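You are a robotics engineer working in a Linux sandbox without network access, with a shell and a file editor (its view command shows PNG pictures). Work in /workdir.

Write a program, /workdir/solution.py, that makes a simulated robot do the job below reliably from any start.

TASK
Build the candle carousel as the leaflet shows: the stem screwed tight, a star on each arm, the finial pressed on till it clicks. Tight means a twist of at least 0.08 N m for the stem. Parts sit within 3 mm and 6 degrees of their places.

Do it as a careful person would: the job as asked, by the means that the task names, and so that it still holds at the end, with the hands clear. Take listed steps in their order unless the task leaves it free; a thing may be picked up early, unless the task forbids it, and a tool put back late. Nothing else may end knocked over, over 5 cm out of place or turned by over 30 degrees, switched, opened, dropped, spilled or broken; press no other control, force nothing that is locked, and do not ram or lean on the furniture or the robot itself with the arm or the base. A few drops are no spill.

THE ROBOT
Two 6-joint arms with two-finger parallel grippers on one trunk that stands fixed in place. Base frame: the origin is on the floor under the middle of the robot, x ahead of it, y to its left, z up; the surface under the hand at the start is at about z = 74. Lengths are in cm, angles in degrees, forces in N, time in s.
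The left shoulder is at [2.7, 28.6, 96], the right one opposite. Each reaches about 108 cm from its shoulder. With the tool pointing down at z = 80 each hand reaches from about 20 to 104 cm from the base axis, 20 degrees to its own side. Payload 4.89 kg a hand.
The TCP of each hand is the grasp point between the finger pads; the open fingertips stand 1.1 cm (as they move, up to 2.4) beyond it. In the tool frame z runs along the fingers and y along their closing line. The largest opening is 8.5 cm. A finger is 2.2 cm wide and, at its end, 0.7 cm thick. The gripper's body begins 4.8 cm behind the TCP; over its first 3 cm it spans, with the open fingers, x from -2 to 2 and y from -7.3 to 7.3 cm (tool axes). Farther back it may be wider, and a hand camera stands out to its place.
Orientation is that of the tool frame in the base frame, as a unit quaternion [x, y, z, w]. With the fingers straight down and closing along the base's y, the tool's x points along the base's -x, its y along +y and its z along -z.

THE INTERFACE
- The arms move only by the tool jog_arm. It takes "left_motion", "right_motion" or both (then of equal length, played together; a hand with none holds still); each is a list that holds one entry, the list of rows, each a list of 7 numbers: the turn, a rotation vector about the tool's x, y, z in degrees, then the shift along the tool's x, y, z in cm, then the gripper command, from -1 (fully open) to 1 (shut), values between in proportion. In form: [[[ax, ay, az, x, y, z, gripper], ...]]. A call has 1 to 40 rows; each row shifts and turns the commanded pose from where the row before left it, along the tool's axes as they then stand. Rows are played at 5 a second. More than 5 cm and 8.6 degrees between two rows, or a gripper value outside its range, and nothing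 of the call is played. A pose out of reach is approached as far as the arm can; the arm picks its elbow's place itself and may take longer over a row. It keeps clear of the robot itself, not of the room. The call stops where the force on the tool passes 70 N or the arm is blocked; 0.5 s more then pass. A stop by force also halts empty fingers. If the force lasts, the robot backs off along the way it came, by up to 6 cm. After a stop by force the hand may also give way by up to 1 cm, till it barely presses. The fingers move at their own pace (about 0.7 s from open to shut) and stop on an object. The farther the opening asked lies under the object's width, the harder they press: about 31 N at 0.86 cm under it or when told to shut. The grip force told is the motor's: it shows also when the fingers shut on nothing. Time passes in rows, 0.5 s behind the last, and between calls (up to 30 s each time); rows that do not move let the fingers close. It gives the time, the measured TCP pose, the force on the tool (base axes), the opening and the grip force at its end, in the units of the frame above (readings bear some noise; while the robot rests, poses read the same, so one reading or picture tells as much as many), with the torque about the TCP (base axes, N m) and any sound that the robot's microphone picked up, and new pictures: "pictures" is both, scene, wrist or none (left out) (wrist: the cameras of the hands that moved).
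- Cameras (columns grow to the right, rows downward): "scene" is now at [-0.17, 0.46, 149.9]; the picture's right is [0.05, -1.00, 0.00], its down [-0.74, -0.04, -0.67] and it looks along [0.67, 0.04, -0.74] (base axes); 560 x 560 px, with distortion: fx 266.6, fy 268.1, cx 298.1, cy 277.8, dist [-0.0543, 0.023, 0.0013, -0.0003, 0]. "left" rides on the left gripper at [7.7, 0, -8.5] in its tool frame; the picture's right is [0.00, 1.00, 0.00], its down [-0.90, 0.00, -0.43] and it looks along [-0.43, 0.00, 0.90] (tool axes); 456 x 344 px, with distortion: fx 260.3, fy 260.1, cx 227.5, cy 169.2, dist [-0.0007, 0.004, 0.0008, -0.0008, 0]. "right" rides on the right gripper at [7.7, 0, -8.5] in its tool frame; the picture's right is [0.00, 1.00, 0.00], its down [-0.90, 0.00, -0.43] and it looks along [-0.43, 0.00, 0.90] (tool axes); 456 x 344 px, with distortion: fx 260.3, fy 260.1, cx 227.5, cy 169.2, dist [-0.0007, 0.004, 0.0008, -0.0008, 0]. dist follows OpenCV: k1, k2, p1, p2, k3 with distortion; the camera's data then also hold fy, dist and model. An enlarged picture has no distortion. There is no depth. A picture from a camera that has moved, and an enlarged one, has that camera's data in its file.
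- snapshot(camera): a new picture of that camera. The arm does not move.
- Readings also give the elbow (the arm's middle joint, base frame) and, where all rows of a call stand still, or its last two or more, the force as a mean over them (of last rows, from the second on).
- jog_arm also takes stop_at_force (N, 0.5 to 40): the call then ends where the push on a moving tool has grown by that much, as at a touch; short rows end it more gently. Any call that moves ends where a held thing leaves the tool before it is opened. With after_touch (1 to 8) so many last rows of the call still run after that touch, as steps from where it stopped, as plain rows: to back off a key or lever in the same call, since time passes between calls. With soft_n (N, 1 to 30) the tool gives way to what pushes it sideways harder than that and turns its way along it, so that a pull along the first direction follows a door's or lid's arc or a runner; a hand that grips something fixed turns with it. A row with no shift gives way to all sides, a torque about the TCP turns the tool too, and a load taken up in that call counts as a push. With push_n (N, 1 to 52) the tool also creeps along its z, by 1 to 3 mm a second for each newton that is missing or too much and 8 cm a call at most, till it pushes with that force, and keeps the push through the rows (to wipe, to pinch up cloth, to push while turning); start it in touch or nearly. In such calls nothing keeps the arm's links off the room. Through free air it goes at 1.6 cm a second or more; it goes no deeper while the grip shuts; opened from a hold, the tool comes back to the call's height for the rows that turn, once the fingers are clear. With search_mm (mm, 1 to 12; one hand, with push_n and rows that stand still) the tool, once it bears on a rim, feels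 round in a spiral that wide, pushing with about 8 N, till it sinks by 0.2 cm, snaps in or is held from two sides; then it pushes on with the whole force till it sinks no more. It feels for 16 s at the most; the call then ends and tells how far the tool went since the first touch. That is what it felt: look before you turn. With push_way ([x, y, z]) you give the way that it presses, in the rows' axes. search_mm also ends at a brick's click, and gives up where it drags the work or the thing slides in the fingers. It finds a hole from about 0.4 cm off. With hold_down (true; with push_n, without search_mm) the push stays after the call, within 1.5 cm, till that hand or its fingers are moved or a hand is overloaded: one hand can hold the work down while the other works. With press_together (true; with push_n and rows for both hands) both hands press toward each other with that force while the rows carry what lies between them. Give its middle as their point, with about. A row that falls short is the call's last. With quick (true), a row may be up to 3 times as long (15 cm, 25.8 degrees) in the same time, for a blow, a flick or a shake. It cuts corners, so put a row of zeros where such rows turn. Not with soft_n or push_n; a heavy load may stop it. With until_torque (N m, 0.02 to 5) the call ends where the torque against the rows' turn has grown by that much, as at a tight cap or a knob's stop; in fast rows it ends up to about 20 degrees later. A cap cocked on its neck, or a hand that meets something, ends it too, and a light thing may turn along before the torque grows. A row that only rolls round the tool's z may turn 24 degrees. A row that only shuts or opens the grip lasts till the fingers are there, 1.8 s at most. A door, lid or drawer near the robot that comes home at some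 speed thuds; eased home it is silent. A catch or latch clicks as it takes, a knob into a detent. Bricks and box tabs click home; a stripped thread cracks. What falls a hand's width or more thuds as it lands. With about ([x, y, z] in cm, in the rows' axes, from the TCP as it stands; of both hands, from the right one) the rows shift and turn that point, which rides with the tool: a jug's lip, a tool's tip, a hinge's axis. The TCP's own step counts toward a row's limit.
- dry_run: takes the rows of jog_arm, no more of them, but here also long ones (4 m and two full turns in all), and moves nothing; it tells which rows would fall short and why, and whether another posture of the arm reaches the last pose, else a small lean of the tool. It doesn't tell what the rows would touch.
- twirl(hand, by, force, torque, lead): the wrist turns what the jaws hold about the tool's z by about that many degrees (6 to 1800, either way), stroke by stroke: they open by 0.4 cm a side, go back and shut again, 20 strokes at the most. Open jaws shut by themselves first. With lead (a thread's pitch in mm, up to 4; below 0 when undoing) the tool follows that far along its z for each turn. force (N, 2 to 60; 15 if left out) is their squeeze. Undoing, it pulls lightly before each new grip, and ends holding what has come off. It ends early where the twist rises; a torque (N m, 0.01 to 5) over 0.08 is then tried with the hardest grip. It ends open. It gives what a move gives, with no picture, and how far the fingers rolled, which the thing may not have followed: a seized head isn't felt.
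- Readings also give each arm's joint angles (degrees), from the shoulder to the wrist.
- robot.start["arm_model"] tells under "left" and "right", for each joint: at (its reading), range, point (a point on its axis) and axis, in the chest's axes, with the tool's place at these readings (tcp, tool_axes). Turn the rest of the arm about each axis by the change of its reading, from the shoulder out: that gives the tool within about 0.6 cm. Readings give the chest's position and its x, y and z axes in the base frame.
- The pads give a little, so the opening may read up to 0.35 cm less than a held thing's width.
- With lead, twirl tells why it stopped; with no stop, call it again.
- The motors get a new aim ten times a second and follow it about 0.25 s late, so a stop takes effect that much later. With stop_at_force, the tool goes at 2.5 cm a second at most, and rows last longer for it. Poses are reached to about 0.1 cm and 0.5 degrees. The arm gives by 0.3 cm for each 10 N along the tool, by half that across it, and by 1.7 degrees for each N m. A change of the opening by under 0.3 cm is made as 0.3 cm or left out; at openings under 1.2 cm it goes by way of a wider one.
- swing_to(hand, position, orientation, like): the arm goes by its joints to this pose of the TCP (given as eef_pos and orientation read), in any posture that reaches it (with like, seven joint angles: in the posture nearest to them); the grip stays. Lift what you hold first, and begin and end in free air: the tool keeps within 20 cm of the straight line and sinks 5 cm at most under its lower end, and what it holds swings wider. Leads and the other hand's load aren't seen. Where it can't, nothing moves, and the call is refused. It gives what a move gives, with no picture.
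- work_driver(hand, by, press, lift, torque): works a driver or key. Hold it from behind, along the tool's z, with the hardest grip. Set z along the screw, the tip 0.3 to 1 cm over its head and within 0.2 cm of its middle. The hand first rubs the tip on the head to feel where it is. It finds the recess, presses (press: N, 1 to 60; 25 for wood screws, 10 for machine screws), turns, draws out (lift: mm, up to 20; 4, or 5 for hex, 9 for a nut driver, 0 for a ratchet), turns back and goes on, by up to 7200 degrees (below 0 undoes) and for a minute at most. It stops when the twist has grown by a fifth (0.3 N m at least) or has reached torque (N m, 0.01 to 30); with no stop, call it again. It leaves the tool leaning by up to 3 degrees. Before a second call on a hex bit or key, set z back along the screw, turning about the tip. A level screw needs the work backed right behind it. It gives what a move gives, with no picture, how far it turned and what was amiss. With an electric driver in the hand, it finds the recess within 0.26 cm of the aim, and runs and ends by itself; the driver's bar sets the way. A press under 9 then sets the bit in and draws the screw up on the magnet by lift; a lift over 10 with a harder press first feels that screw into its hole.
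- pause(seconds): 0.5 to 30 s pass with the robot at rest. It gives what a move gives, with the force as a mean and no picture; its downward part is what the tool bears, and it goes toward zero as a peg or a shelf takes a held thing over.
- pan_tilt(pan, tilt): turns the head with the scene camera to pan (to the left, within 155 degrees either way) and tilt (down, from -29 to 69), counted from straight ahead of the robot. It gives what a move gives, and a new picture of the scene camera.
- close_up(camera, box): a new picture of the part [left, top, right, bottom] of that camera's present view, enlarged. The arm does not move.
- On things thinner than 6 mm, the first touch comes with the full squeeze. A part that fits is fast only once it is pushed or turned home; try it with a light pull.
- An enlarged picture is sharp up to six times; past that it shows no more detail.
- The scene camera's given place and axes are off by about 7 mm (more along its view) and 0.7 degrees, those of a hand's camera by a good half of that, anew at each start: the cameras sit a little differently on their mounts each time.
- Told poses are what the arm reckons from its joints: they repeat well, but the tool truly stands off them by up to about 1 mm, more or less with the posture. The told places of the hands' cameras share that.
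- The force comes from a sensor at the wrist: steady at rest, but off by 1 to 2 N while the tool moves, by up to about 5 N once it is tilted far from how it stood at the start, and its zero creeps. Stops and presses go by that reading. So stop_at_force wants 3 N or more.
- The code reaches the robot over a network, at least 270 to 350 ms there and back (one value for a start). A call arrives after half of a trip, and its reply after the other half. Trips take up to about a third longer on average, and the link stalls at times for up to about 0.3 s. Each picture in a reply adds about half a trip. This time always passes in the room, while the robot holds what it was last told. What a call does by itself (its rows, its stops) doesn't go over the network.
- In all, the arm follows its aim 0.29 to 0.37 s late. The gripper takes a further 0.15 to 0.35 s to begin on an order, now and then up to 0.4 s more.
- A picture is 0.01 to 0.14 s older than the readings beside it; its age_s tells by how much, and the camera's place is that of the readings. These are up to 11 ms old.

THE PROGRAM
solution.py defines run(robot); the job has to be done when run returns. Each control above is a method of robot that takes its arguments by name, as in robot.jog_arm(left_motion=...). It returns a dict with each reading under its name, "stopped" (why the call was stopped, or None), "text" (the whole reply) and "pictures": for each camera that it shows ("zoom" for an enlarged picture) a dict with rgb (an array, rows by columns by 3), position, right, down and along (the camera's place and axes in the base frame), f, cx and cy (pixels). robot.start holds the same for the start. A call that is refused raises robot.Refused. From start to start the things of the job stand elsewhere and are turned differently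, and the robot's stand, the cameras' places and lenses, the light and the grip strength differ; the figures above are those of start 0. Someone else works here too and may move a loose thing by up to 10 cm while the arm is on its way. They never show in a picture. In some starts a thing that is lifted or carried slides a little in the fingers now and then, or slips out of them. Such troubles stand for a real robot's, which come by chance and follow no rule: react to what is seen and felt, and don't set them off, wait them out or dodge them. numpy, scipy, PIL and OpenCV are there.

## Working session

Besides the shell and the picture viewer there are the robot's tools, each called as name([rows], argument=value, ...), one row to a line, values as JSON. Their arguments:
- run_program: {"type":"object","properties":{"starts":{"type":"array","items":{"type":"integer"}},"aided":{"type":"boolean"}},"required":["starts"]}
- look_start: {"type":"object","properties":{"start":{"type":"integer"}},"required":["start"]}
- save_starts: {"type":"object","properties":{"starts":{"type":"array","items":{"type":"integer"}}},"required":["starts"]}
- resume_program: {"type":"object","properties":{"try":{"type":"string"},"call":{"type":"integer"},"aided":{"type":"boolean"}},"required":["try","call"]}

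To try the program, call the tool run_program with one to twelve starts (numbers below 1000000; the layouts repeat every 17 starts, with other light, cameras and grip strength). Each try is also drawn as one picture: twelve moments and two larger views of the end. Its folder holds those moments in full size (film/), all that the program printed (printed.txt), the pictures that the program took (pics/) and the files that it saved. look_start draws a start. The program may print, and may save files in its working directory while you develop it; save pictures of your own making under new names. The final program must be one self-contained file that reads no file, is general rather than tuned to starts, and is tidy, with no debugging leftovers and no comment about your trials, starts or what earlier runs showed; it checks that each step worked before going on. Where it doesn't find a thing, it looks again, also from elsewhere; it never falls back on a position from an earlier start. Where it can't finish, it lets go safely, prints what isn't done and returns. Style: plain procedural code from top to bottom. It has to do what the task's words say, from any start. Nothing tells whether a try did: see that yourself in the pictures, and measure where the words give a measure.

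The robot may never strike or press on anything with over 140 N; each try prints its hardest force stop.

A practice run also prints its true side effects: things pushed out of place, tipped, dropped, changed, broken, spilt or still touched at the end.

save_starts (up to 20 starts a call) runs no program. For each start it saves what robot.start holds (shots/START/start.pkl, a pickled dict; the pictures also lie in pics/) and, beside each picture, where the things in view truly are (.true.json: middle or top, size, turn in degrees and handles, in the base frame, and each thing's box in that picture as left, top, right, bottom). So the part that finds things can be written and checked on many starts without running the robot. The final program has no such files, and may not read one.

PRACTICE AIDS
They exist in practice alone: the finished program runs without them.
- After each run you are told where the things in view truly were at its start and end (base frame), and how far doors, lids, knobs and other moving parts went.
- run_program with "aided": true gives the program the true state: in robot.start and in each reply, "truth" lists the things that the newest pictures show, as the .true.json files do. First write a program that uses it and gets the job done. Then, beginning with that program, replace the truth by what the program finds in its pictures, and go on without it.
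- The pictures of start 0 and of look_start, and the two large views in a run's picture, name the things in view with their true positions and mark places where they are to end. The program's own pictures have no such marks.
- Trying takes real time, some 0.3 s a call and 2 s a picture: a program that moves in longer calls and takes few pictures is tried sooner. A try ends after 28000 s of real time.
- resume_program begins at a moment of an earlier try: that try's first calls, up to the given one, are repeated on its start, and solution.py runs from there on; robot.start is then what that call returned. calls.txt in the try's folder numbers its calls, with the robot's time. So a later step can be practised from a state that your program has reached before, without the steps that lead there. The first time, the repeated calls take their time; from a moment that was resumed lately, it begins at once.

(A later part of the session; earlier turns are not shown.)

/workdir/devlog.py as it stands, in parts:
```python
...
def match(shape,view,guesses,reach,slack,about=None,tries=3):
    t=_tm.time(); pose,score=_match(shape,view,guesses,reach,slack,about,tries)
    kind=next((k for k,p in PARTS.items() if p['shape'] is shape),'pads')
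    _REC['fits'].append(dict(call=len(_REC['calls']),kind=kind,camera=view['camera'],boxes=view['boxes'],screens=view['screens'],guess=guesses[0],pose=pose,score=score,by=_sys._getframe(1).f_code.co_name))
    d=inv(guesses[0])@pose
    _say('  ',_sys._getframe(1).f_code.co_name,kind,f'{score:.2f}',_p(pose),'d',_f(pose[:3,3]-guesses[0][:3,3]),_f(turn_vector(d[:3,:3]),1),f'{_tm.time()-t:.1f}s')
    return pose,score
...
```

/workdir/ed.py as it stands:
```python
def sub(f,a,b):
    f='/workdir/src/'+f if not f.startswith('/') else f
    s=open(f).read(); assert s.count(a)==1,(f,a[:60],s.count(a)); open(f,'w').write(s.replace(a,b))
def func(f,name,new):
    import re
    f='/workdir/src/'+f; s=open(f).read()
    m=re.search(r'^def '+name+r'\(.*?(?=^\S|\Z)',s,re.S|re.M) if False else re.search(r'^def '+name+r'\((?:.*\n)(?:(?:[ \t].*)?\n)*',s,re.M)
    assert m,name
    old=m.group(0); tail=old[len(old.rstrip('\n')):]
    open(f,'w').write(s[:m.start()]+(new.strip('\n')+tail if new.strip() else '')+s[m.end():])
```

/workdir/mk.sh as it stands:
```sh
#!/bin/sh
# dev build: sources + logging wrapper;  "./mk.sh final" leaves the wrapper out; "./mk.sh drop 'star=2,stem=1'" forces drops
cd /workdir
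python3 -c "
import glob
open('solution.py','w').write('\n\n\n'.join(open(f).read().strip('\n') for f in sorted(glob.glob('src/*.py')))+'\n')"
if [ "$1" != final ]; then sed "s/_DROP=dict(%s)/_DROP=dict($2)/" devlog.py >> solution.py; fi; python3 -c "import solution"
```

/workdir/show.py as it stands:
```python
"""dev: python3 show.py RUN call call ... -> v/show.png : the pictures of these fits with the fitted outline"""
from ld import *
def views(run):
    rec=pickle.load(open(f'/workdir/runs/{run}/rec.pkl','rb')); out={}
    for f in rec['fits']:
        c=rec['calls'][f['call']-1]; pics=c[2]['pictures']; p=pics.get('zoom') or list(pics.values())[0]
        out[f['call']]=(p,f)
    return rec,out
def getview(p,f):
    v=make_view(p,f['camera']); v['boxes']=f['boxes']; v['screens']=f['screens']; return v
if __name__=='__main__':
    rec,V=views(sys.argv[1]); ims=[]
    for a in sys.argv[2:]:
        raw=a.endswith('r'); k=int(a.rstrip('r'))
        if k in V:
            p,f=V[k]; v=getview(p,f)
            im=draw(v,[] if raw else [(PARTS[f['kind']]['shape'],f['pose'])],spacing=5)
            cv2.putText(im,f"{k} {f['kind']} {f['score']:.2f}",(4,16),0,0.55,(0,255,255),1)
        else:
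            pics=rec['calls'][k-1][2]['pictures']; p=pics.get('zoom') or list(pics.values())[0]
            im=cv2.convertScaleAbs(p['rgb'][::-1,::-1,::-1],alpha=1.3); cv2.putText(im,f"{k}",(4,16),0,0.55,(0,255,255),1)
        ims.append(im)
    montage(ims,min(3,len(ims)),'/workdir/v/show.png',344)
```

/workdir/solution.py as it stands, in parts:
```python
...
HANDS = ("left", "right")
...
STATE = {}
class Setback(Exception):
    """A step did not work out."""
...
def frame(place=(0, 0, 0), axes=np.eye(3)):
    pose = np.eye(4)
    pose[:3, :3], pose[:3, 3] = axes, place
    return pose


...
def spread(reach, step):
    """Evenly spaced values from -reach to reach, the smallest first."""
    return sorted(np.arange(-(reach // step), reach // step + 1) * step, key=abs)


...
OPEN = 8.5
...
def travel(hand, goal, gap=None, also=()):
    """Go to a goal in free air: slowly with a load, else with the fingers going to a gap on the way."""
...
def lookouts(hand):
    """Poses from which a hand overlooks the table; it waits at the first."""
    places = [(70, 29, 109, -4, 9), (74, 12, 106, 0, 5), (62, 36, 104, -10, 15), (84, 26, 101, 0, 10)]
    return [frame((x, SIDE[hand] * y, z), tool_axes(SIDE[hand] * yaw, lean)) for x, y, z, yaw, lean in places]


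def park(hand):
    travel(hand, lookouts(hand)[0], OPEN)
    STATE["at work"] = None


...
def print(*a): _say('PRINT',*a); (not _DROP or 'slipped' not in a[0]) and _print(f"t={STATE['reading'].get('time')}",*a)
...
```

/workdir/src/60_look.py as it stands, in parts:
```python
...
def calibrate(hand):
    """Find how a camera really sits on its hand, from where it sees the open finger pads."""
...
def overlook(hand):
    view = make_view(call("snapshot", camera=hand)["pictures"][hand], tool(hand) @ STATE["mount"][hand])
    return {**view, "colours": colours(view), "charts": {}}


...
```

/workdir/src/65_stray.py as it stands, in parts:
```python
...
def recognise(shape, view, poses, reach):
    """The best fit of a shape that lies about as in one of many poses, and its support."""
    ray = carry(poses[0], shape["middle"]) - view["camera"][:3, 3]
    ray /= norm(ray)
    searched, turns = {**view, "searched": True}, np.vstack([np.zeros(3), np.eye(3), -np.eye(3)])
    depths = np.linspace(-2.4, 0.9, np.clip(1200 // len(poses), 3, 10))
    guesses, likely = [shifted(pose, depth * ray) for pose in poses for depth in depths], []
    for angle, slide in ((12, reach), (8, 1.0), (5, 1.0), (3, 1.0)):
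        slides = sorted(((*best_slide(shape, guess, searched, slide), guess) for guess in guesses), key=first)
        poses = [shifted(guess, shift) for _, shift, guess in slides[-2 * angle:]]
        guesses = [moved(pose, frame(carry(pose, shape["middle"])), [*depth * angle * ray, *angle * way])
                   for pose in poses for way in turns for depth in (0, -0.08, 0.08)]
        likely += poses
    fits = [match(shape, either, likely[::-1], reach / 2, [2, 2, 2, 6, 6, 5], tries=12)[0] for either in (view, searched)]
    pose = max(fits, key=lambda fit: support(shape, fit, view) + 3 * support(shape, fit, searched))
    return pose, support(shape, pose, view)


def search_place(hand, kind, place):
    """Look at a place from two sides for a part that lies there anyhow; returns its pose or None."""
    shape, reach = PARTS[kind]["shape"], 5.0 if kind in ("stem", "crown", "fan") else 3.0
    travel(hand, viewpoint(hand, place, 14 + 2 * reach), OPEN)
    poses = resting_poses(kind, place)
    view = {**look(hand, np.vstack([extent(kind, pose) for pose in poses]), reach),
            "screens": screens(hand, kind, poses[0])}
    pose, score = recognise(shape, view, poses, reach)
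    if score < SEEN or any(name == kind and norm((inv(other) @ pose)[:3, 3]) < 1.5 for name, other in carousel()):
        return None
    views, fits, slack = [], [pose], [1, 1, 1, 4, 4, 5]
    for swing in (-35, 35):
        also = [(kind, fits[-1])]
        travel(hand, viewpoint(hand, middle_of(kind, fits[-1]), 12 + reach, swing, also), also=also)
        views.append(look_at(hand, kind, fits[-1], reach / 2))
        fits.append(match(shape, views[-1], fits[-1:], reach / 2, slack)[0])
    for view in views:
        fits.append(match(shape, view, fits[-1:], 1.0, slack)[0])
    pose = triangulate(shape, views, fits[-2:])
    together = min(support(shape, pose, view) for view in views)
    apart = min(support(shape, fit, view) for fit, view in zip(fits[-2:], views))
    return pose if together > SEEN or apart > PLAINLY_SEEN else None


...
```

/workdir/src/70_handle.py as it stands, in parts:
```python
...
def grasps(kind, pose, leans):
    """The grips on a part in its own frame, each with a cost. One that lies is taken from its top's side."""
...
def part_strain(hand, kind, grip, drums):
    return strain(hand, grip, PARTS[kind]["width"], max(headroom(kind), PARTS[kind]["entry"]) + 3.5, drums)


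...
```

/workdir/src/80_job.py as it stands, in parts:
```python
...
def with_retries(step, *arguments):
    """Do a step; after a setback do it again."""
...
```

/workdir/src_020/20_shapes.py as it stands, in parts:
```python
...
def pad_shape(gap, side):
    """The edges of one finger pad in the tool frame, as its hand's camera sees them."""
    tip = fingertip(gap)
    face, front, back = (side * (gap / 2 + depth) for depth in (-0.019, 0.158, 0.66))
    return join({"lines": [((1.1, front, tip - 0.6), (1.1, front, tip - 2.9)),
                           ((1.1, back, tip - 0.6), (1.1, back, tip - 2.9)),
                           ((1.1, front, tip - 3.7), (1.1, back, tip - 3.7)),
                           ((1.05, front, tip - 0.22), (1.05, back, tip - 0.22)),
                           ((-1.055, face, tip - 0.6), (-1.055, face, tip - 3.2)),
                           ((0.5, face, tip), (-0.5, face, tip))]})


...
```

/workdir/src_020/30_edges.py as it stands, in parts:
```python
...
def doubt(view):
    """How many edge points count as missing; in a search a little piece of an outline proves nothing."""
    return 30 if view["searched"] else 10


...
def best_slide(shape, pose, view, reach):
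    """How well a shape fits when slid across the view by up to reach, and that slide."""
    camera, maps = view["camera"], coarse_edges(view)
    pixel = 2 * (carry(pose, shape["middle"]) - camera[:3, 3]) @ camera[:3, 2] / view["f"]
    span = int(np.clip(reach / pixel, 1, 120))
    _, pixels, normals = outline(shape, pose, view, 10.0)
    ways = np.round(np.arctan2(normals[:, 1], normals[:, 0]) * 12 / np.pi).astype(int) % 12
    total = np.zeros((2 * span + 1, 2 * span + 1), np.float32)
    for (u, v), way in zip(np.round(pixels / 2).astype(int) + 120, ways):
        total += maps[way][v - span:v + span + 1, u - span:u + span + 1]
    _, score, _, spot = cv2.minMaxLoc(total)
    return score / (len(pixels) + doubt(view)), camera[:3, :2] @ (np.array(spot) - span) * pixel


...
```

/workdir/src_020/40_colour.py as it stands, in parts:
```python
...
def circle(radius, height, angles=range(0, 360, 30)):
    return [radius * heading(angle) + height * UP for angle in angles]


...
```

```bash
cd /workdir && cat src/80_job.py; cat t_three.py
```

```text
# ---------------------------------------------------------------- the steps of the leaflet

WORK_SPOT = np.array([71.0, -2.0])


def with_retries(step, *arguments):
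    """Do a step; after a setback do it again."""
    for attempt in range(6):
        try:
            return step(*arguments)
        except Setback as trouble:
            print(f"Setback: {trouble}.")
            STATE["mishaps"] += [tool(hand)[:3, 3] for hand in HANDS]
            if attempt == 5:
                raise


def free_spot():
    """The place nearest to the work spot to which the base can be slid in a straight line."""
    start = STATE["base"][:2, 3]
    room = table_room(also_free=norm(CHART - start, axis=2) < 9.0)
    places = CHART[room > 8.3]
    for place in places[np.argsort(norm(places - WORK_SPOT, axis=1))]:
        cells = np.round((np.linspace(start, place, 30) - CHART[0, 0]) / CELL).astype(int)
        if room[cells[:, 0], cells[:, 1]].min() > 8.0:
            return place
    return start


def bring_base():
    """Slide the base, by its stud, to where both hands can work on it from above."""
    hand = "right"
    begin_step()
    find_base(hand)
    start = STATE["base"]
    goal = upright([*free_spot(), start[2, 3]], yaw_of(start))
    if flat_distance(start[:3, 3], goal[:3, 3]) < 3:
        return
    take_hold(hand, "base", start, choose_grasp(hand, "base", start, [goal], leans=(20, 15, 25, 30, 35)))
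    raised = shifted(tool(hand), 0.55 * UP)
    over = shifted(raised, goal[:3, 3] - start[:3, 3])
    follow(hand, way(hand, tool(hand), raised, 0.2) + way(hand, raised, over, 1.2)
           + way(hand, over, shifted(over, -0.55 * UP), 0.2))
    let_go(hand)
    STATE["base"] = upright([*STATE["left at"][:2, 3], start[2, 3]], yaw_of(start))
    pose = sight(hand, "base", STATE["base"], 1.0, spin=60, tilt=0.1)
    if pose is None or flat_distance(pose[:3, 3], goal[:3, 3]) > 3:
        raise Setback("the base did not come along")
    STATE["base"] = pose


def install(kind, seat):
    """Fetch a part, put it on and see that it sits; seat() tells where that is by the latest measure."""
    if not any(STATE["held"].values()):
        STATE["left at"] = pose = locate(kind, seat())
        if not is_seated(kind, pose, seat()):
            pick_up(kind, pose, seat())
    hand = STATE["at work"]
    if STATE["held"][hand]:
        put_on(hand, seat)
    pose = true_up(hand, kind, seat)
    STATE["built"].append((kind, inv(STATE["base"]) @ (pose if PARTS[kind]["period"] else seat())))
    STATE["left at"] = None


def pin_seat(number):
    """The seat of a star, under the tip of a pin of the crown as that stands now."""
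    pin = seat_of("crown") @ PINS[number]
    return STATE["base"] @ upright([*carry(pin, 1.2 * UP)[:2], 11.92], yaw_of(pin))


def crown_seat():
    return STATE["base"] @ upright(11.6 * UP, 60)


def fan_seat():
    return STATE["base"] @ upright(13.4 * UP, yaw_of(seat_of("crown")))


def screw_stem():
    hand = "left"
    face(hand, carry(STATE["base"], 6 * UP), 22)
    if not measure_base(hand):
        find_base(hand)
    stem = STATE["base"] @ seat_of("stem")
    take_hold(hand, "stem", stem, choose_grasp(hand, "stem", stem, leans=[0]))
    for _ in range(4):
        reason = call("twirl", hand=hand, by=1440, force=15, torque=0.15, lead=1.0)["stopped"]
        if reason:
            break
    let_go(hand)
    if not reason or "torque asked for" not in reason:
        raise Setback("the stem did not tighten")
    note_seat("stem", frame(1.6 * UP))
    measure_base(hand)
    true_up(hand, "stem", lambda: STATE["base"] @ seat_of("stem"))
    STATE["tight"] = True


def crown_turn(hand):
    """Look at the crown; returns by how much it has spun from its place."""
    travel(hand, viewpoint(hand, crown_seat()[:3, 3], 17))
    if not measure_base(hand):
        find_base(hand)
    if not measure_crown(hand):
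        raise Setback("the crown is not on the stem")
    return turn_off("crown", STATE["base"] @ seat_of("crown"), crown_seat())


def true_crown():
    """If the crown has spun, turn it back by the nearest star."""
    hand = "right"
    for _ in range(4):
        off = crown_turn(hand)
        if abs(off) < 3:
            return
        star = min((pose for kind, pose in carousel() if kind == "star"), key=lambda pose: pose[0, 3])
        take_hold(hand, "star", star, choose_grasp(hand, "star", star))
        turn_back(hand, STATE["base"][:3, 3], off)
    raise Setback("the crown would not stay turned as it should")


def refit(kind, seat):
    """See to the oldest part of a kind on the carousel anew, wherever it may be now."""
    del STATE["built"][[name for name, _ in STATE["built"]].index(kind)]
    STATE["left at"] = seat()
    with_retries(install, kind, seat)


def go_over():
    """If something went wrong near the carousel during this step, put right what may have been knocked."""
    nearest = min((flat_distance(place, STATE["base"][:3, 3]) for place in STATE["mishaps"]), default=np.inf)
    if seat_of("crown") is None and nearest < 23:
        for cup in CUPS:
            refit("tea light", lambda: STATE["base"] @ cup)
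    elif nearest < 12:
        with_retries(crown_turn, "right")
        for number in range(3):
            refit("star", lambda: pin_seat(number))
        with_retries(true_crown)
        if seat_of("fan") is not None:
            refit("fan", fan_seat)


def press_finial():
    """Press the finial home with the shut fingertips."""
    hand = "right"
    for force in (22, 28, 34):
        face(hand, carry(STATE["base"], 12 * UP), 20)
        if not measure_base(hand):
            find_base(hand)
        tip = carry(STATE["base"] @ seat_of("finial"), 2.6 * UP)
        axes = tool_axes(bearing_to(hand, tip), 0)
        over = frame(tip + axes @ (0, 0.35, -fingertip(0) - 0.6), axes)
        travel(hand, shifted(over, 2 * UP), 0)
        home_in(hand, over, (0, 0, fingertip(0)), 0.08)
        lower(hand, [(0.5, 0.15), (0.5 + 0.04 * force, 0.08)], force)
        clicked = "snap" in STATE["reading"]["text"]
        lift(hand, 4)
        if clicked:
            return
    raise Setback("the finial did not click")


def get_ready():
    for hand in HANDS:
        for lookout in lookouts(hand):
            travel(hand, lookout, OPEN)
            if calibrate(hand):
                break
        park(hand)


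def place_base():
    with_retries(bring_base)


def place_tea_lights():
    begin_step()
    for cup in CUPS:
        with_retries(install, "tea light", lambda: STATE["base"] @ cup)
    go_over()
    if flat_distance(STATE["base"][:3, 3], WORK_SPOT) > 4:
        place_base()


def place_stem():
    begin_step()
    with_retries(install, "stem", lambda: STATE["base"] @ frame(1.9 * UP))
    with_retries(screw_stem)
    go_over()


def place_crown():
    begin_step()
    with_retries(install, "crown", crown_seat)


def hang_stars():
    begin_step()
    for number in range(3):
        with_retries(install, "star", lambda: pin_seat(number))
    go_over()
    with_retries(true_crown)


def place_fan():
    begin_step()
    with_retries(install, "fan", fan_seat)
    go_over()


def place_finial():
    begin_step()
    with_retries(install, "finial", lambda: STATE["base"] @ frame(16.0 * UP))
    with_retries(press_finial)
    go_over()


def clear_hands():
    """Put back what the hands hold and take them out of the way."""
    for hand in HANDS:
        try:
            if STATE["held"][hand] and STATE["taken"]:
                put_back(hand)
            if STATE["held"][hand]:
                let_go(hand, set_down=True)
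            park(hand)
        except Setback as trouble:
            print(f"The {hand} hand stays where it is: {trouble}.")


def run(robot):
    STATE.clear()
    STATE.update({"robot": robot, "reading": robot.start, "asked": dict.fromkeys(HANDS, OPEN), "mount": {},
                  "held": dict.fromkeys(HANDS), "gripped": {}, "missed grips": [], "taken": [], "mishaps": [], "loose": [],
                  "at work": None, "peg board": [], "base": None, "built": [], "tight": False})
    steps = [("getting ready", get_ready), ("the base", place_base), ("the tea lights", place_tea_lights),
             ("the stem", place_stem), ("the crown", place_crown), ("the stars", hang_stars),
             ("the fan", place_fan), ("the finial", place_finial)]
    try:
        while steps:
            steps[0][1]()
            steps.pop(0)
        print("The carousel is built.")
    except Setback:
        print("Not done:", ", ".join(name for name, _ in steps))
    clear_hands()
"""dev: replay three-view searches"""
from show import *
import ld
from multiprocessing import Pool
def cases(run):
    rec,V=views(run); F=rec['fits']; out=[]
    for i,f in enumerate(F[:-5]):
        if f['by']=='recognise' and F[i+1]['by']=='recognise' and all(g['by']=='search_place' for g in F[i+2:i+6]):
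            ks=[f['call'],F[i+2]['call'],F[i+3]['call']]
            tr=[t for t in rec['calls'][ks[2]-1][2].get('truth',[]) if NAMES.get(t['name'])==f['kind']]
            out.append((run,ks[0],f['kind'],F[i+2]['guess'],[(V[k][0],V[k][1]) for k in ks[1:]],[np.array(t['centre']) for t in tr]))
    return out
def finish(shape,vs,fits):
    slack=[1,1,1,4,4,5]
    for v in vs: fits.append(match(shape,v,fits[-1:],1.0,slack)[0])
    pose=triangulate(shape,vs,fits[-2:])
    return pose,min(support(shape,pose,v) for v in vs),min(support(shape,f,v) for f,v in zip(fits[-2:],vs))
def one(c):
    run,k,kind,p0,pv,tr=c; shape=PARTS[kind]['shape']; reach=5.0 if kind in("stem","crown","fan") else 3.0
    vs=[getview(p,f) for p,f in pv]; res=[]
    for mode in (0,1):
        fits=[p0]; t=time.time()
        for v in vs: fits.append(recognise(shape,v,fits[-1:],reach/2)[0] if mode else match(shape,v,fits[-1:],reach/2,[1,1,1,4,4,5])[0])
        pose,a,b=finish(shape,vs,fits); P=extent(kind,pose); mid=(P.max(0)+P.min(0))/2
        res.append((a>SEEN or b>PLAINLY_SEEN,a,b,min([norm(mid-x) for x in tr],default=99),time.time()-t))
    return run,k,kind,res
if __name__=='__main__':
    C=[c for pat in sys.argv[1:] for d in sorted(glob.glob(f'runs/{pat}_start*')) for c in cases(d[5:])]
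    cv2.setNumThreads(1)
    R=Pool(2).map(one,C,1); pickle.dump(R,open('three.pkl','wb'))
    print(len(R),'accepted',[sum(r[3][m][0] for r in R) for m in (0,1)],'time',[np.mean([r[3][m][4] for r in R]) for m in (0,1)])
    for run,k,kind,res in R:
        if res[0][0]!=res[1][0] or abs(res[0][1]-res[1][1])>0.1: print(run,k,kind,*[f"{int(o)} {a:.2f} {b:.2f} e{e:.1f} |" for o,a,b,e,t in res])
```

```bash
cd /workdir && python3 - <<'E'
s=open('t_three.py').read()
s=s.replace("for mode in (0,1):","for mode in (0,1,2):")
s=s.replace("""        for v in vs: fits.append(recognise(shape,v,fits[-1:],reach/2)[0] if mode else match(shape,v,fits[-1:],reach/2,[1,1,1,4,4,5])[0])
""","""        for v in vs:
            a=[]
            if mode!=1: a.append(match(shape,v,fits[-1:],reach/2,[1,1,1,4,4,5]))
            if mode!=0: a.append(recognise(shape,v,fits[-1:],reach/2))
            fits.append(max(a,key=lambda x:x[1])[0])
""")
s=s.replace("for m in (0,1)","for m in (0,1,2)")
s=s.replace("if res[0][0]!=res[1][0] or abs(res[0][1]-res[1][1])>0.1:","if len({r[0] for r in res})>1 or np.ptp([r[1] for r in res])>0.1:")
open('t_three.py','w').write(s)
E
./mk.sh && time python3 t_three.py 023 022 021
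```

```text
Still running in the background as job /tmp/bash_jobs.1000/0229b2da13e7 (pid 8417).
```

```bash
cat /tmp/bash_jobs.1000/0229b2da13e7/stdout /tmp/bash_jobs.1000/0229b2da13e7/stderr
```

```text
118 accepted [86, 93, 93] time [np.float64(0.9707040099774377), np.float64(5.306773818145364), np.float64(5.720286266278412)]
023_start6 221 stem 0 0.27 0.28 e0.5 | 0 0.17 0.22 e0.7 | 0 0.17 0.22 e0.7 |
023_start6 274 stem 1 0.52 0.60 e0.5 | 0 0.21 0.22 e0.6 | 0 0.21 0.22 e0.6 |
023_start6 288 stem 0 0.25 0.31 e0.6 | 1 0.46 0.53 e0.5 | 1 0.46 0.53 e0.5 |
023_start6 299 stem 0 0.13 0.21 e1.1 | 1 0.48 0.53 e0.4 | 1 0.48 0.53 e0.4 |
023_start6 315 stem 0 0.18 0.21 e0.6 | 0 0.19 0.22 e0.6 | 1 0.49 0.56 e0.4 |
023_start6 323 stem 0 0.23 0.30 e0.6 | 1 0.49 0.54 e0.4 | 1 0.49 0.54 e0.4 |
023_start6 343 stem 0 0.25 0.21 e0.5 | 1 0.51 0.52 e0.4 | 1 0.51 0.51 e0.4 |
023_start6 363 stem 0 0.15 0.24 e1.4 | 1 0.51 0.48 e0.4 | 1 0.51 0.48 e0.4 |
023_start8 189 stem 1 0.55 0.61 e0.6 | 1 0.43 0.43 e1.0 | 1 0.55 0.61 e0.6 |
022_start15 64 tea light 0 0.20 0.22 e12.4 | 0 0.00 0.00 e15.6 | 0 0.00 0.00 e15.6 |
022_start2 129 stem 0 0.19 0.18 e2.0 | 1 0.45 0.51 e0.6 | 1 0.45 0.51 e0.6 |
022_start2 135 stem 0 0.08 0.10 e5.1 | 1 0.43 0.52 e0.6 | 1 0.43 0.52 e0.6 |
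022_start2 177 stem 0 0.23 0.31 e7.5 | 1 0.43 0.51 e1.8 | 1 0.43 0.51 e1.8 |
022_start6 90 tea light 0 0.16 0.00 e5.3 | 0 0.00 0.28 e5.1 | 0 0.00 0.28 e5.1 |
022_start6 178 stem 0 0.16 0.15 e1.2 | 1 0.51 0.54 e0.3 | 1 0.51 0.54 e0.3 |
022_start7 69 tea light 1 0.03 0.53 e16.7 | 0 0.00 0.00 e18.2 | 0 0.00 0.00 e18.2 |
022_start7 86 tea light 1 0.01 0.62 e15.3 | 0 0.00 0.00 e16.3 | 0 0.00 0.00 e16.3 |
022_start7 107 tea light 0 0.19 0.26 e14.8 | 0 0.00 0.00 e17.6 | 0 0.00 0.00 e17.6 |
022_start7 119 tea light 0 0.01 0.21 e21.8 | 0 0.01 0.28 e21.1 | 0 0.27 0.24 e21.4 |
022_start7 306 stem 1 0.55 0.60 e0.5 | 1 0.55 0.60 e0.5 | 0 0.27 0.34 e1.3 |
021_start15 141 stem 0 0.31 0.39 e0.8 | 1 0.54 0.56 e0.6 | 1 0.55 0.56 e0.6 |

real	12m0.280s
user	22m52.104s
sys	0m1.576s
```

```bash
cd /workdir && cp -r src src_024 && python3 - <<'E'
from ed import *
sub('65_stray.py','''    views, fits, slack = [], [pose], [1, 1, 1, 4, 4, 5]
''','''    views, fits = [], [pose]
''')
sub('65_stray.py','''        fits.append(match(shape, views[-1], fits[-1:], reach / 2, slack)[0])
    for view in views:
        fits.append(match(shape, view, fits[-1:], 1.0, slack)[0])
''','''        fits.append(recognise(shape, views[-1], fits[-1:], reach / 2)[0])
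    for view in views:
        fits.append(match(shape, view, fits[-1:], 1.0, [1, 1, 1, 4, 4, 5])[0])
''')
E
cat ed.py; awk 'length>120{print FILENAME":"FNR": "length": "$0}' src/*.py; python3 -m pyflakes --version; cat devlog.py
```

```text
def sub(f,a,b):
    f='/workdir/src/'+f if not f.startswith('/') else f
    s=open(f).read(); assert s.count(a)==1,(f,a[:60],s.count(a)); open(f,'w').write(s.replace(a,b))
def func(f,name,new):
    import re
    f='/workdir/src/'+f; s=open(f).read()
    m=re.search(r'^def '+name+r'\(.*?(?=^\S|\Z)',s,re.S|re.M) if False else re.search(r'^def '+name+r'\((?:.*\n)(?:(?:[ \t].*)?\n)*',s,re.M)
    assert m,name
    old=m.group(0); tail=old[len(old.rstrip('\n')):]
    open(f,'w').write(s[:m.start()]+(new.strip('\n')+tail if new.strip() else '')+s[m.end():])
src/20_shapes.py:133: 121:     return [("board", pose @ frame((x, y, 0))) for x in (-1.7, 1.7) for y in np.linspace(-1, 1, 11) * (length / 2 - 1.6)]
src/40_colour.py:64: 121:         "fan": [(1.2, "brass", circle(2, 1.8) + circle(4.2, 1.8, range(0, 360, 20))), (-1.2, "brass", circle(5.6, 1.8))],
src/60_look.py:160: 121:     turns = product(spread(6 if askew else 0, 2), spread(32 if askew else 20, 4), spread(12 if part["period"] else 0, 4))
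src/65_stray.py:56: 122:     fits = [match(shape, either, likely[::-1], reach / 2, [2, 2, 2, 6, 6, 5], tries=12)[0] for either in (view, searched)]
src/70_handle.py:77: 121:     options = [(cost + part_strain(hand, kind, pose @ grasp, drums), grasp) for cost, grasp in grasps(kind, pose, leans)]
src/80_job.py:236: 123:                   "held": dict.fromkeys(HANDS), "gripped": {}, "missed grips": [], "taken": [], "mishaps": [], "loose": [],


# ======== development wrapper
import pickle as _pk, time as _tm, traceback as _tb, sys as _sys
_REC=dict(calls=[],fits=[]); _LOG=[]
def _say(*a):
    _LOG.append(f"[{len(_REC['calls'])}|{STATE['reading'].get('time')}] "+' '.join(str(x) for x in a))
def _f(v,n=2): return '('+' '.join(f'{x:.{n}f}' for x in np.ravel(v))+')'
def _p(T): return 'None' if T is None else f"{_f(T[:3,3])} yaw {yaw_of(T):.1f} tilt {tilt_of(T):.1f}"
_call=call
def call(control,**a):
    r=_call(control,**a)
    _REC['calls'].append((control,a,r))
    ex=[l[:200] for l in r['text'].split('\n') if not l.startswith(('left_','right_','chest','head','time','left joints','right joints','taken','stopped in row'))]
    if control in('twirl','pause') or (control=='jog_arm' and (r['stopped'] or ex)):
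        h=a.get('hand') or ('left' if 'left_motion' in a else 'right')
        _say('   ',control,h[0],_f(r[h+'_eef_pos']),'F',_f(r[h+'_wrist_force'],1),'gap',r[h+'_finger_gap'],(r['stopped'] or '')[:90],ex or '')
    return r
_match=match
def match(shape,view,guesses,reach,slack,about=None,tries=3):
    t=_tm.time(); pose,score=_match(shape,view,guesses,reach,slack,about,tries)
    kind=next((k for k,p in PARTS.items() if p['shape'] is shape),'pads')
    _REC['fits'].append(dict(call=len(_REC['calls']),kind=kind,camera=view['camera'],boxes=view['boxes'],screens=view['screens'],guess=guesses[0],pose=pose,score=score,by=_sys._getframe(1).f_code.co_name))
    d=inv(guesses[0])@pose
    _say('  ',_sys._getframe(1).f_code.co_name,kind,f'{score:.2f}',_p(pose),'d',_f(pose[:3,3]-guesses[0][:3,3]),_f(turn_vector(d[:3,:3]),1),f'{_tm.time()-t:.1f}s')
    return pose,score
def _wrap(name,show):
    f0=globals()[name]
    def f(*a,**k):
        r=f0(*a,**k); _say(name,show(r,*a,**k)); return r
    globals()[name]=f
_wrap('survey',lambda r,v:' '.join(f"{k[:3]}{_f(p[:2,3],1)}" for k,p in STATE['loose'] if k not in('post','board')))
_wrap('changed_places',lambda r,v:' '.join(_f(p[:2],1) for p in r))
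_wrap('search_place',lambda r,h,k,p:_p(r)+' '+h)
_wrap('calibrate',lambda r,h:f"{h} {r} {_f((inv(NOMINAL_MOUNT)@STATE['mount'][h])[:3,3])}")
_wrap('choose_grasp',lambda r,h,k,p,*a,**kw:f"{k} none" if r is None else f"{k} att {_f(attitude(h,p@r),0)} lean {np.degrees(np.arcsin(-r[2,0])):.0f}")
_wrap('any_grip',lambda r,h,k,p:'none' if r[0] is None else f"{k} att {_f(attitude(h,p@r[0]),0)} w {r[1]:.1f} at {_f(r[0][:3,3])}")
_wrap('crown_turn',lambda r,h:f'{r:.1f}')
_wrap('refit',lambda r,k,s:k)
_wrap('lay_out',lambda r,*a:_p(r))
_wrap('choose_hand',lambda r,*a:r[0])
_wrap('home_in',lambda r,h,g,pt,w:f"miss {_f(carry(g,pt)-carry(tool(h),pt),3)}")
_wrap('is_seated',lambda r,k,p,g:f"{k} {r} d {_f(p[:3,3]-g[:3,3])} tilt {tilt_of(p):.1f} dyaw {wrap(yaw_of(p)-yaw_of(g)):.1f}")
_wrap('set_fingers',lambda r,h,g:f"{g:.1f} -> {opening(h)} F{_f(STATE['reading'][h+'_wrist_force'],1)}")
_DROP=dict(%s); _RNG=None; _ARM=[False]
_hold=take_hold
def take_hold(hand,kind,pose,grasp,width=None):
    _hold(hand,kind,pose,grasp,width)
    ok=_sys._getframe(1).f_code.co_name=='pick_up' and not is_lying(pose) and abs(pose[2,3]-TABLE-PARTS[kind]['rest'])<0.4 and _DROP.get(kind,0)>0 and _RNG.random()<(0.5 if kind in('star','tea light') else 1)
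    _ARM[0]=ok and ('move' if _RNG.random()<_DROP.get('lift',0) else 'travel')
_play=play
def play(hand,poses,**o):
    if _sys._getframe(1).f_code.co_name=='make_way': _say('MAKE WAY',hand)
    return _play(hand,poses,**o)
_follow=follow
def follow(hand,poses,**o):
    if _ARM[0] and STATE['held'][hand] and _sys._getframe(1).f_code.co_name==_ARM[0]:
        how=_ARM[0]; _ARM[0]=False; kind=STATE['held'][hand][0]; _DROP[kind]-=1
        k=int(_RNG.integers(1,max(2,len(poses)-3)))
        if how=='move': k=int(_RNG.integers(1,len(poses)+1)); poses=poses+poses[-1:]*3
        else: k=int(_RNG.integers(_DROP.get("from",1),max(1+_DROP.get("from",1),int(len(poses)*0.65))))
        if _RNG.random()<_DROP.get('near',0): k=max(1,len(poses)-int(_RNG.integers(1,9)))
        w=STATE['gripped'][hand]; k0=k
        if k>20: _follow(hand,poses[:k-10]); poses=poses[k-10:]; k=10
        P=poses[:k+3]
        steps=[inv(a)@b for a,b in zip([tool(hand)]+P,P+P[-1:]*4)]
        rows=[[*map(float,turn_vector(s[:3,:3])),*map(float,s[:3,3]),1.0 if i<k-1 or i>k+3 else 1-2*(w+0.5)/OPEN] for i,s in enumerate(steps)]
        call('jog_arm',**{hand+'_motion':[rows]}); set_fingers(hand,0); _say('FORCED DROP',kind,how,k0,_p(tool(hand)))
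        check_grip(hand); return False
    return _follow(hand,poses,**o)
_print=print
_retries=with_retries
def with_retries(step,*a):
    try: return _retries(step,*a)
    except Setback:
        if not _DROP or not a or a[0] not in('tea light','star','fan') or any(STATE['held'].values()): raise
        STATE['left at']=None; print('GAVE UP',a[0])
def print(*a): _say('PRINT',*a); (not _DROP or 'slipped' not in a[0]) and _print(f"t={STATE['reading'].get('time')}",*a)
_run=run
def run(robot):
    global _RNG
    t=_tm.time(); _REC['start']=robot.start; _RNG=np.random.default_rng(int(abs(robot.start['left_eef_pos'][0]*robot.start['right_eef_pos'][1])*100)+int(_tm.time())//600)
    try: _run(robot)
    except Exception: _say(_tb.format_exc()); _print(_tb.format_exc()[-500:])
    _print(f'real {_tm.time()-t:.0f}s')
    if not hasattr(type(robot),'offline'):
        open('log.txt','w').write('\n'.join(_LOG)+'\n'); _pk.dump(_REC,open('rec.pkl','wb'))
if _DROP.get('stop'):
    def _halt(): raise Setback('halt')
    globals()[_DROP['stop']]=_halt
python3.13: No module named pyflakes
```

```bash
cd /workdir && python3 - <<'E'
from ed import *
sub('20_shapes.py','''    return [("board", pose @ frame((x, y, 0))) for x in (-1.7, 1.7) for y in np.linspace(-1, 1, 11) * (length / 2 - 1.6)]
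''','''    along = np.linspace(-1, 1, 11) * (length / 2 - 1.6)
    return [("board", pose @ frame((x, y, 0))) for x in (-1.7, 1.7) for y in along]
''')
sub('40_colour.py','''    return {
        "base": [(1, "brass", circle(6.8''','''    blades = circle(2, 1.8) + circle(4.2, 1.8, range(0, 360, 20))
    return {
        "base": [(1, "brass", circle(6.8''')
sub('40_colour.py','''[(1.2, "brass", circle(2, 1.8) + circle(4.2, 1.8, range(0, 360, 20))), (-1.2''','''[(1.2, "brass", blades), (-1.2''')
sub('60_look.py','''    turns = product(spread(6 if askew else 0, 2), spread(32 if askew else 20, 4), spread(12 if part["period"] else 0, 4))
''','''    swing, tip = (6, 32) if askew else (0, 20)
    turns = product(spread(swing, 2), spread(tip, 4), spread(12 if part["period"] else 0, 4))
''')
sub('65_stray.py','''    fits = [match(shape, either, likely[::-1], reach / 2, [2, 2, 2, 6, 6, 5], tries=12)[0] for either in (view, searched)]
''','''    fits = [match(shape, either, likely[::-1], reach / 2, [2, 2, 2, 6, 6, 5], tries=12)[0]
            for either in (view, searched)]
''')
sub('70_handle.py','''    options = [(cost + part_strain(hand, kind, pose @ grasp, drums), grasp) for cost, grasp in grasps(kind, pose, leans)]
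''','''    options = [(cost + part_strain(hand, kind, pose @ grasp, drums), grasp)
               for cost, grasp in grasps(kind, pose, leans)]
''')
sub('80_job.py','''    STATE.update({"robot": robot, "reading": robot.start, "asked": dict.fromkeys(HANDS, OPEN), "mount": {},
                  "held": dict.fromkeys(HANDS), "gripped": {}, "missed grips": [], "taken": [], "mishaps": [], "loose": [],
                  "at work": None, "peg board": [], "base": None, "built": [], "tight": False})
''','''    STATE.update({
        "robot": robot,
        "reading": robot.start,                 # the latest readings
        "mount": {},                            # each camera's pose in its tool frame
        "asked": dict.fromkeys(HANDS, OPEN),    # the opening that each hand was told
        "held": dict.fromkeys(HANDS),           # each hand's load: its kind and its pose in the tool frame
        "gripped": {},                          # each hand's opening when it took that load
        "at work": None,                        # the hand that is not parked
        "loose": [],                            # kinds and poses of the things that wait on the table
        "peg board": [],                        # the board on which stem, crown and fan wait
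        "base": None,                           # the pose of the base
        "built": [],                            # kinds and poses of the parts on the base, in its frame
        "tight": False,                         # whether the stem has been screwed tight
        "missed grips": [],                     # tool poses at which a grip did not work out
        "views before": [],                     # the views of the table at the start of this step
        "taken": [],                            # kinds and poses of the parts picked up in this step
        "mishaps": [],                          # where the hands were at the setbacks of this step
        "left at": None,                        # where the part in work was last known to be
    })
''')
func('80_job.py','get_ready','''
def ready_camera(hand):
    for lookout in lookouts(hand):
        travel(hand, lookout, OPEN)
        if calibrate(hand):
            return
    raise Setback(f"the {hand} camera can't make out its own fingers")


def get_ready():
    for hand in HANDS:
        with_retries(ready_camera, hand)
        park(hand)
''')
E
awk 'length>120{print FILENAME":"FNR": "length": "$0}' src/*.py; ./mk.sh final; python3 - <<'E'
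import ast,re
s=open('/workdir/solution.py').read(); t=ast.parse(s)
names=[n.name for n in t.body if isinstance(n,ast.FunctionDef)]+[x.id for n in t.body if isinstance(n,ast.Assign) for tg in n.targets for x in ast.walk(tg) if isinstance(x,ast.Name)]
loads=[n.id for n in ast.walk(t) if isinstance(n,ast.Name) and isinstance(n.ctx,ast.Load)]
print('unused',[n for n in names if n not in loads])
for f in t.body:
    if isinstance(f,ast.FunctionDef):
        st={n.id for n in ast.walk(f) if isinstance(n,ast.Name) and isinstance(n.ctx,ast.Store)}|{a.arg for a in f.args.args}
        ld={n.id for n in ast.walk(f) if isinstance(n,ast.Name) and isinstance(n.ctx,ast.Load)}
        if st-ld-{'_'}: print(f.name,st-ld-{'_'})
        sh=st&set(names)
        if sh: print('shadows',f.name,sh)
E
grep -h "calibrate " runs/0{18,19,21,22,23}_*/log.txt | awk '{print $4}' | sort | uniq -c;  grep -h "calibrate pads" runs/0{18,19,21,22,23}_*/log.txt | awk '{print $4}' | sort -n | head -3
```

```text
unused ['run']
shadows pad_shape {'face'}
shadows best_slide {'way', 'spot'}
shadows recognise {'way'}
      5 0.71
      8 0.72
      3 0.73
      8 0.74
     22 0.75
     19 0.76
     12 0.77
     10 0.78
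     13 0.79
    100 True
0.71
0.71
0.71
```

```bash
cd /workdir && python3 - <<'E'
from ed import *
sub('20_shapes.py','    face, front, back = (side','    inner, front, back = (side')
sub('20_shapes.py','((-1.055, face, tip - 0.6), (-1.055, face, tip - 3.2))','((-1.055, inner, tip - 0.6), (-1.055, inner, tip - 3.2))')
sub('20_shapes.py','((0.5, face, tip), (-0.5, face, tip))','((0.5, inner, tip), (-0.5, inner, tip))')
sub('30_edges.py','''    ways = np.round(np.arctan2(normals[:, 1], normals[:, 0]) * 12 / np.pi).astype(int) % 12
''','''    directions = np.round(np.arctan2(normals[:, 1], normals[:, 0]) * 12 / np.pi).astype(int) % 12
''')
sub('30_edges.py','''    for (u, v), way in zip(np.round(pixels / 2).astype(int) + 120, ways):
        total += maps[way][v - span:v + span + 1, u - span:u + span + 1]
    _, score, _, spot = cv2.minMaxLoc(total)
    return score / (len(pixels) + doubt(view)), camera[:3, :2] @ (np.array(spot) - span) * pixel
''','''    for (u, v), direction in zip(np.round(pixels / 2).astype(int) + 120, directions):
        total += maps[direction][v - span:v + span + 1, u - span:u + span + 1]
    _, score, _, peak = cv2.minMaxLoc(total)
    return score / (len(pixels) + doubt(view)), camera[:3, :2] @ (np.array(peak) - span) * pixel
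''')
sub('65_stray.py','''*angle * way])
                   for pose in poses for way in turns''','''*angle * axis])
                   for pose in poses for axis in turns''')
E
./mk.sh
```

```text
(no output)
```

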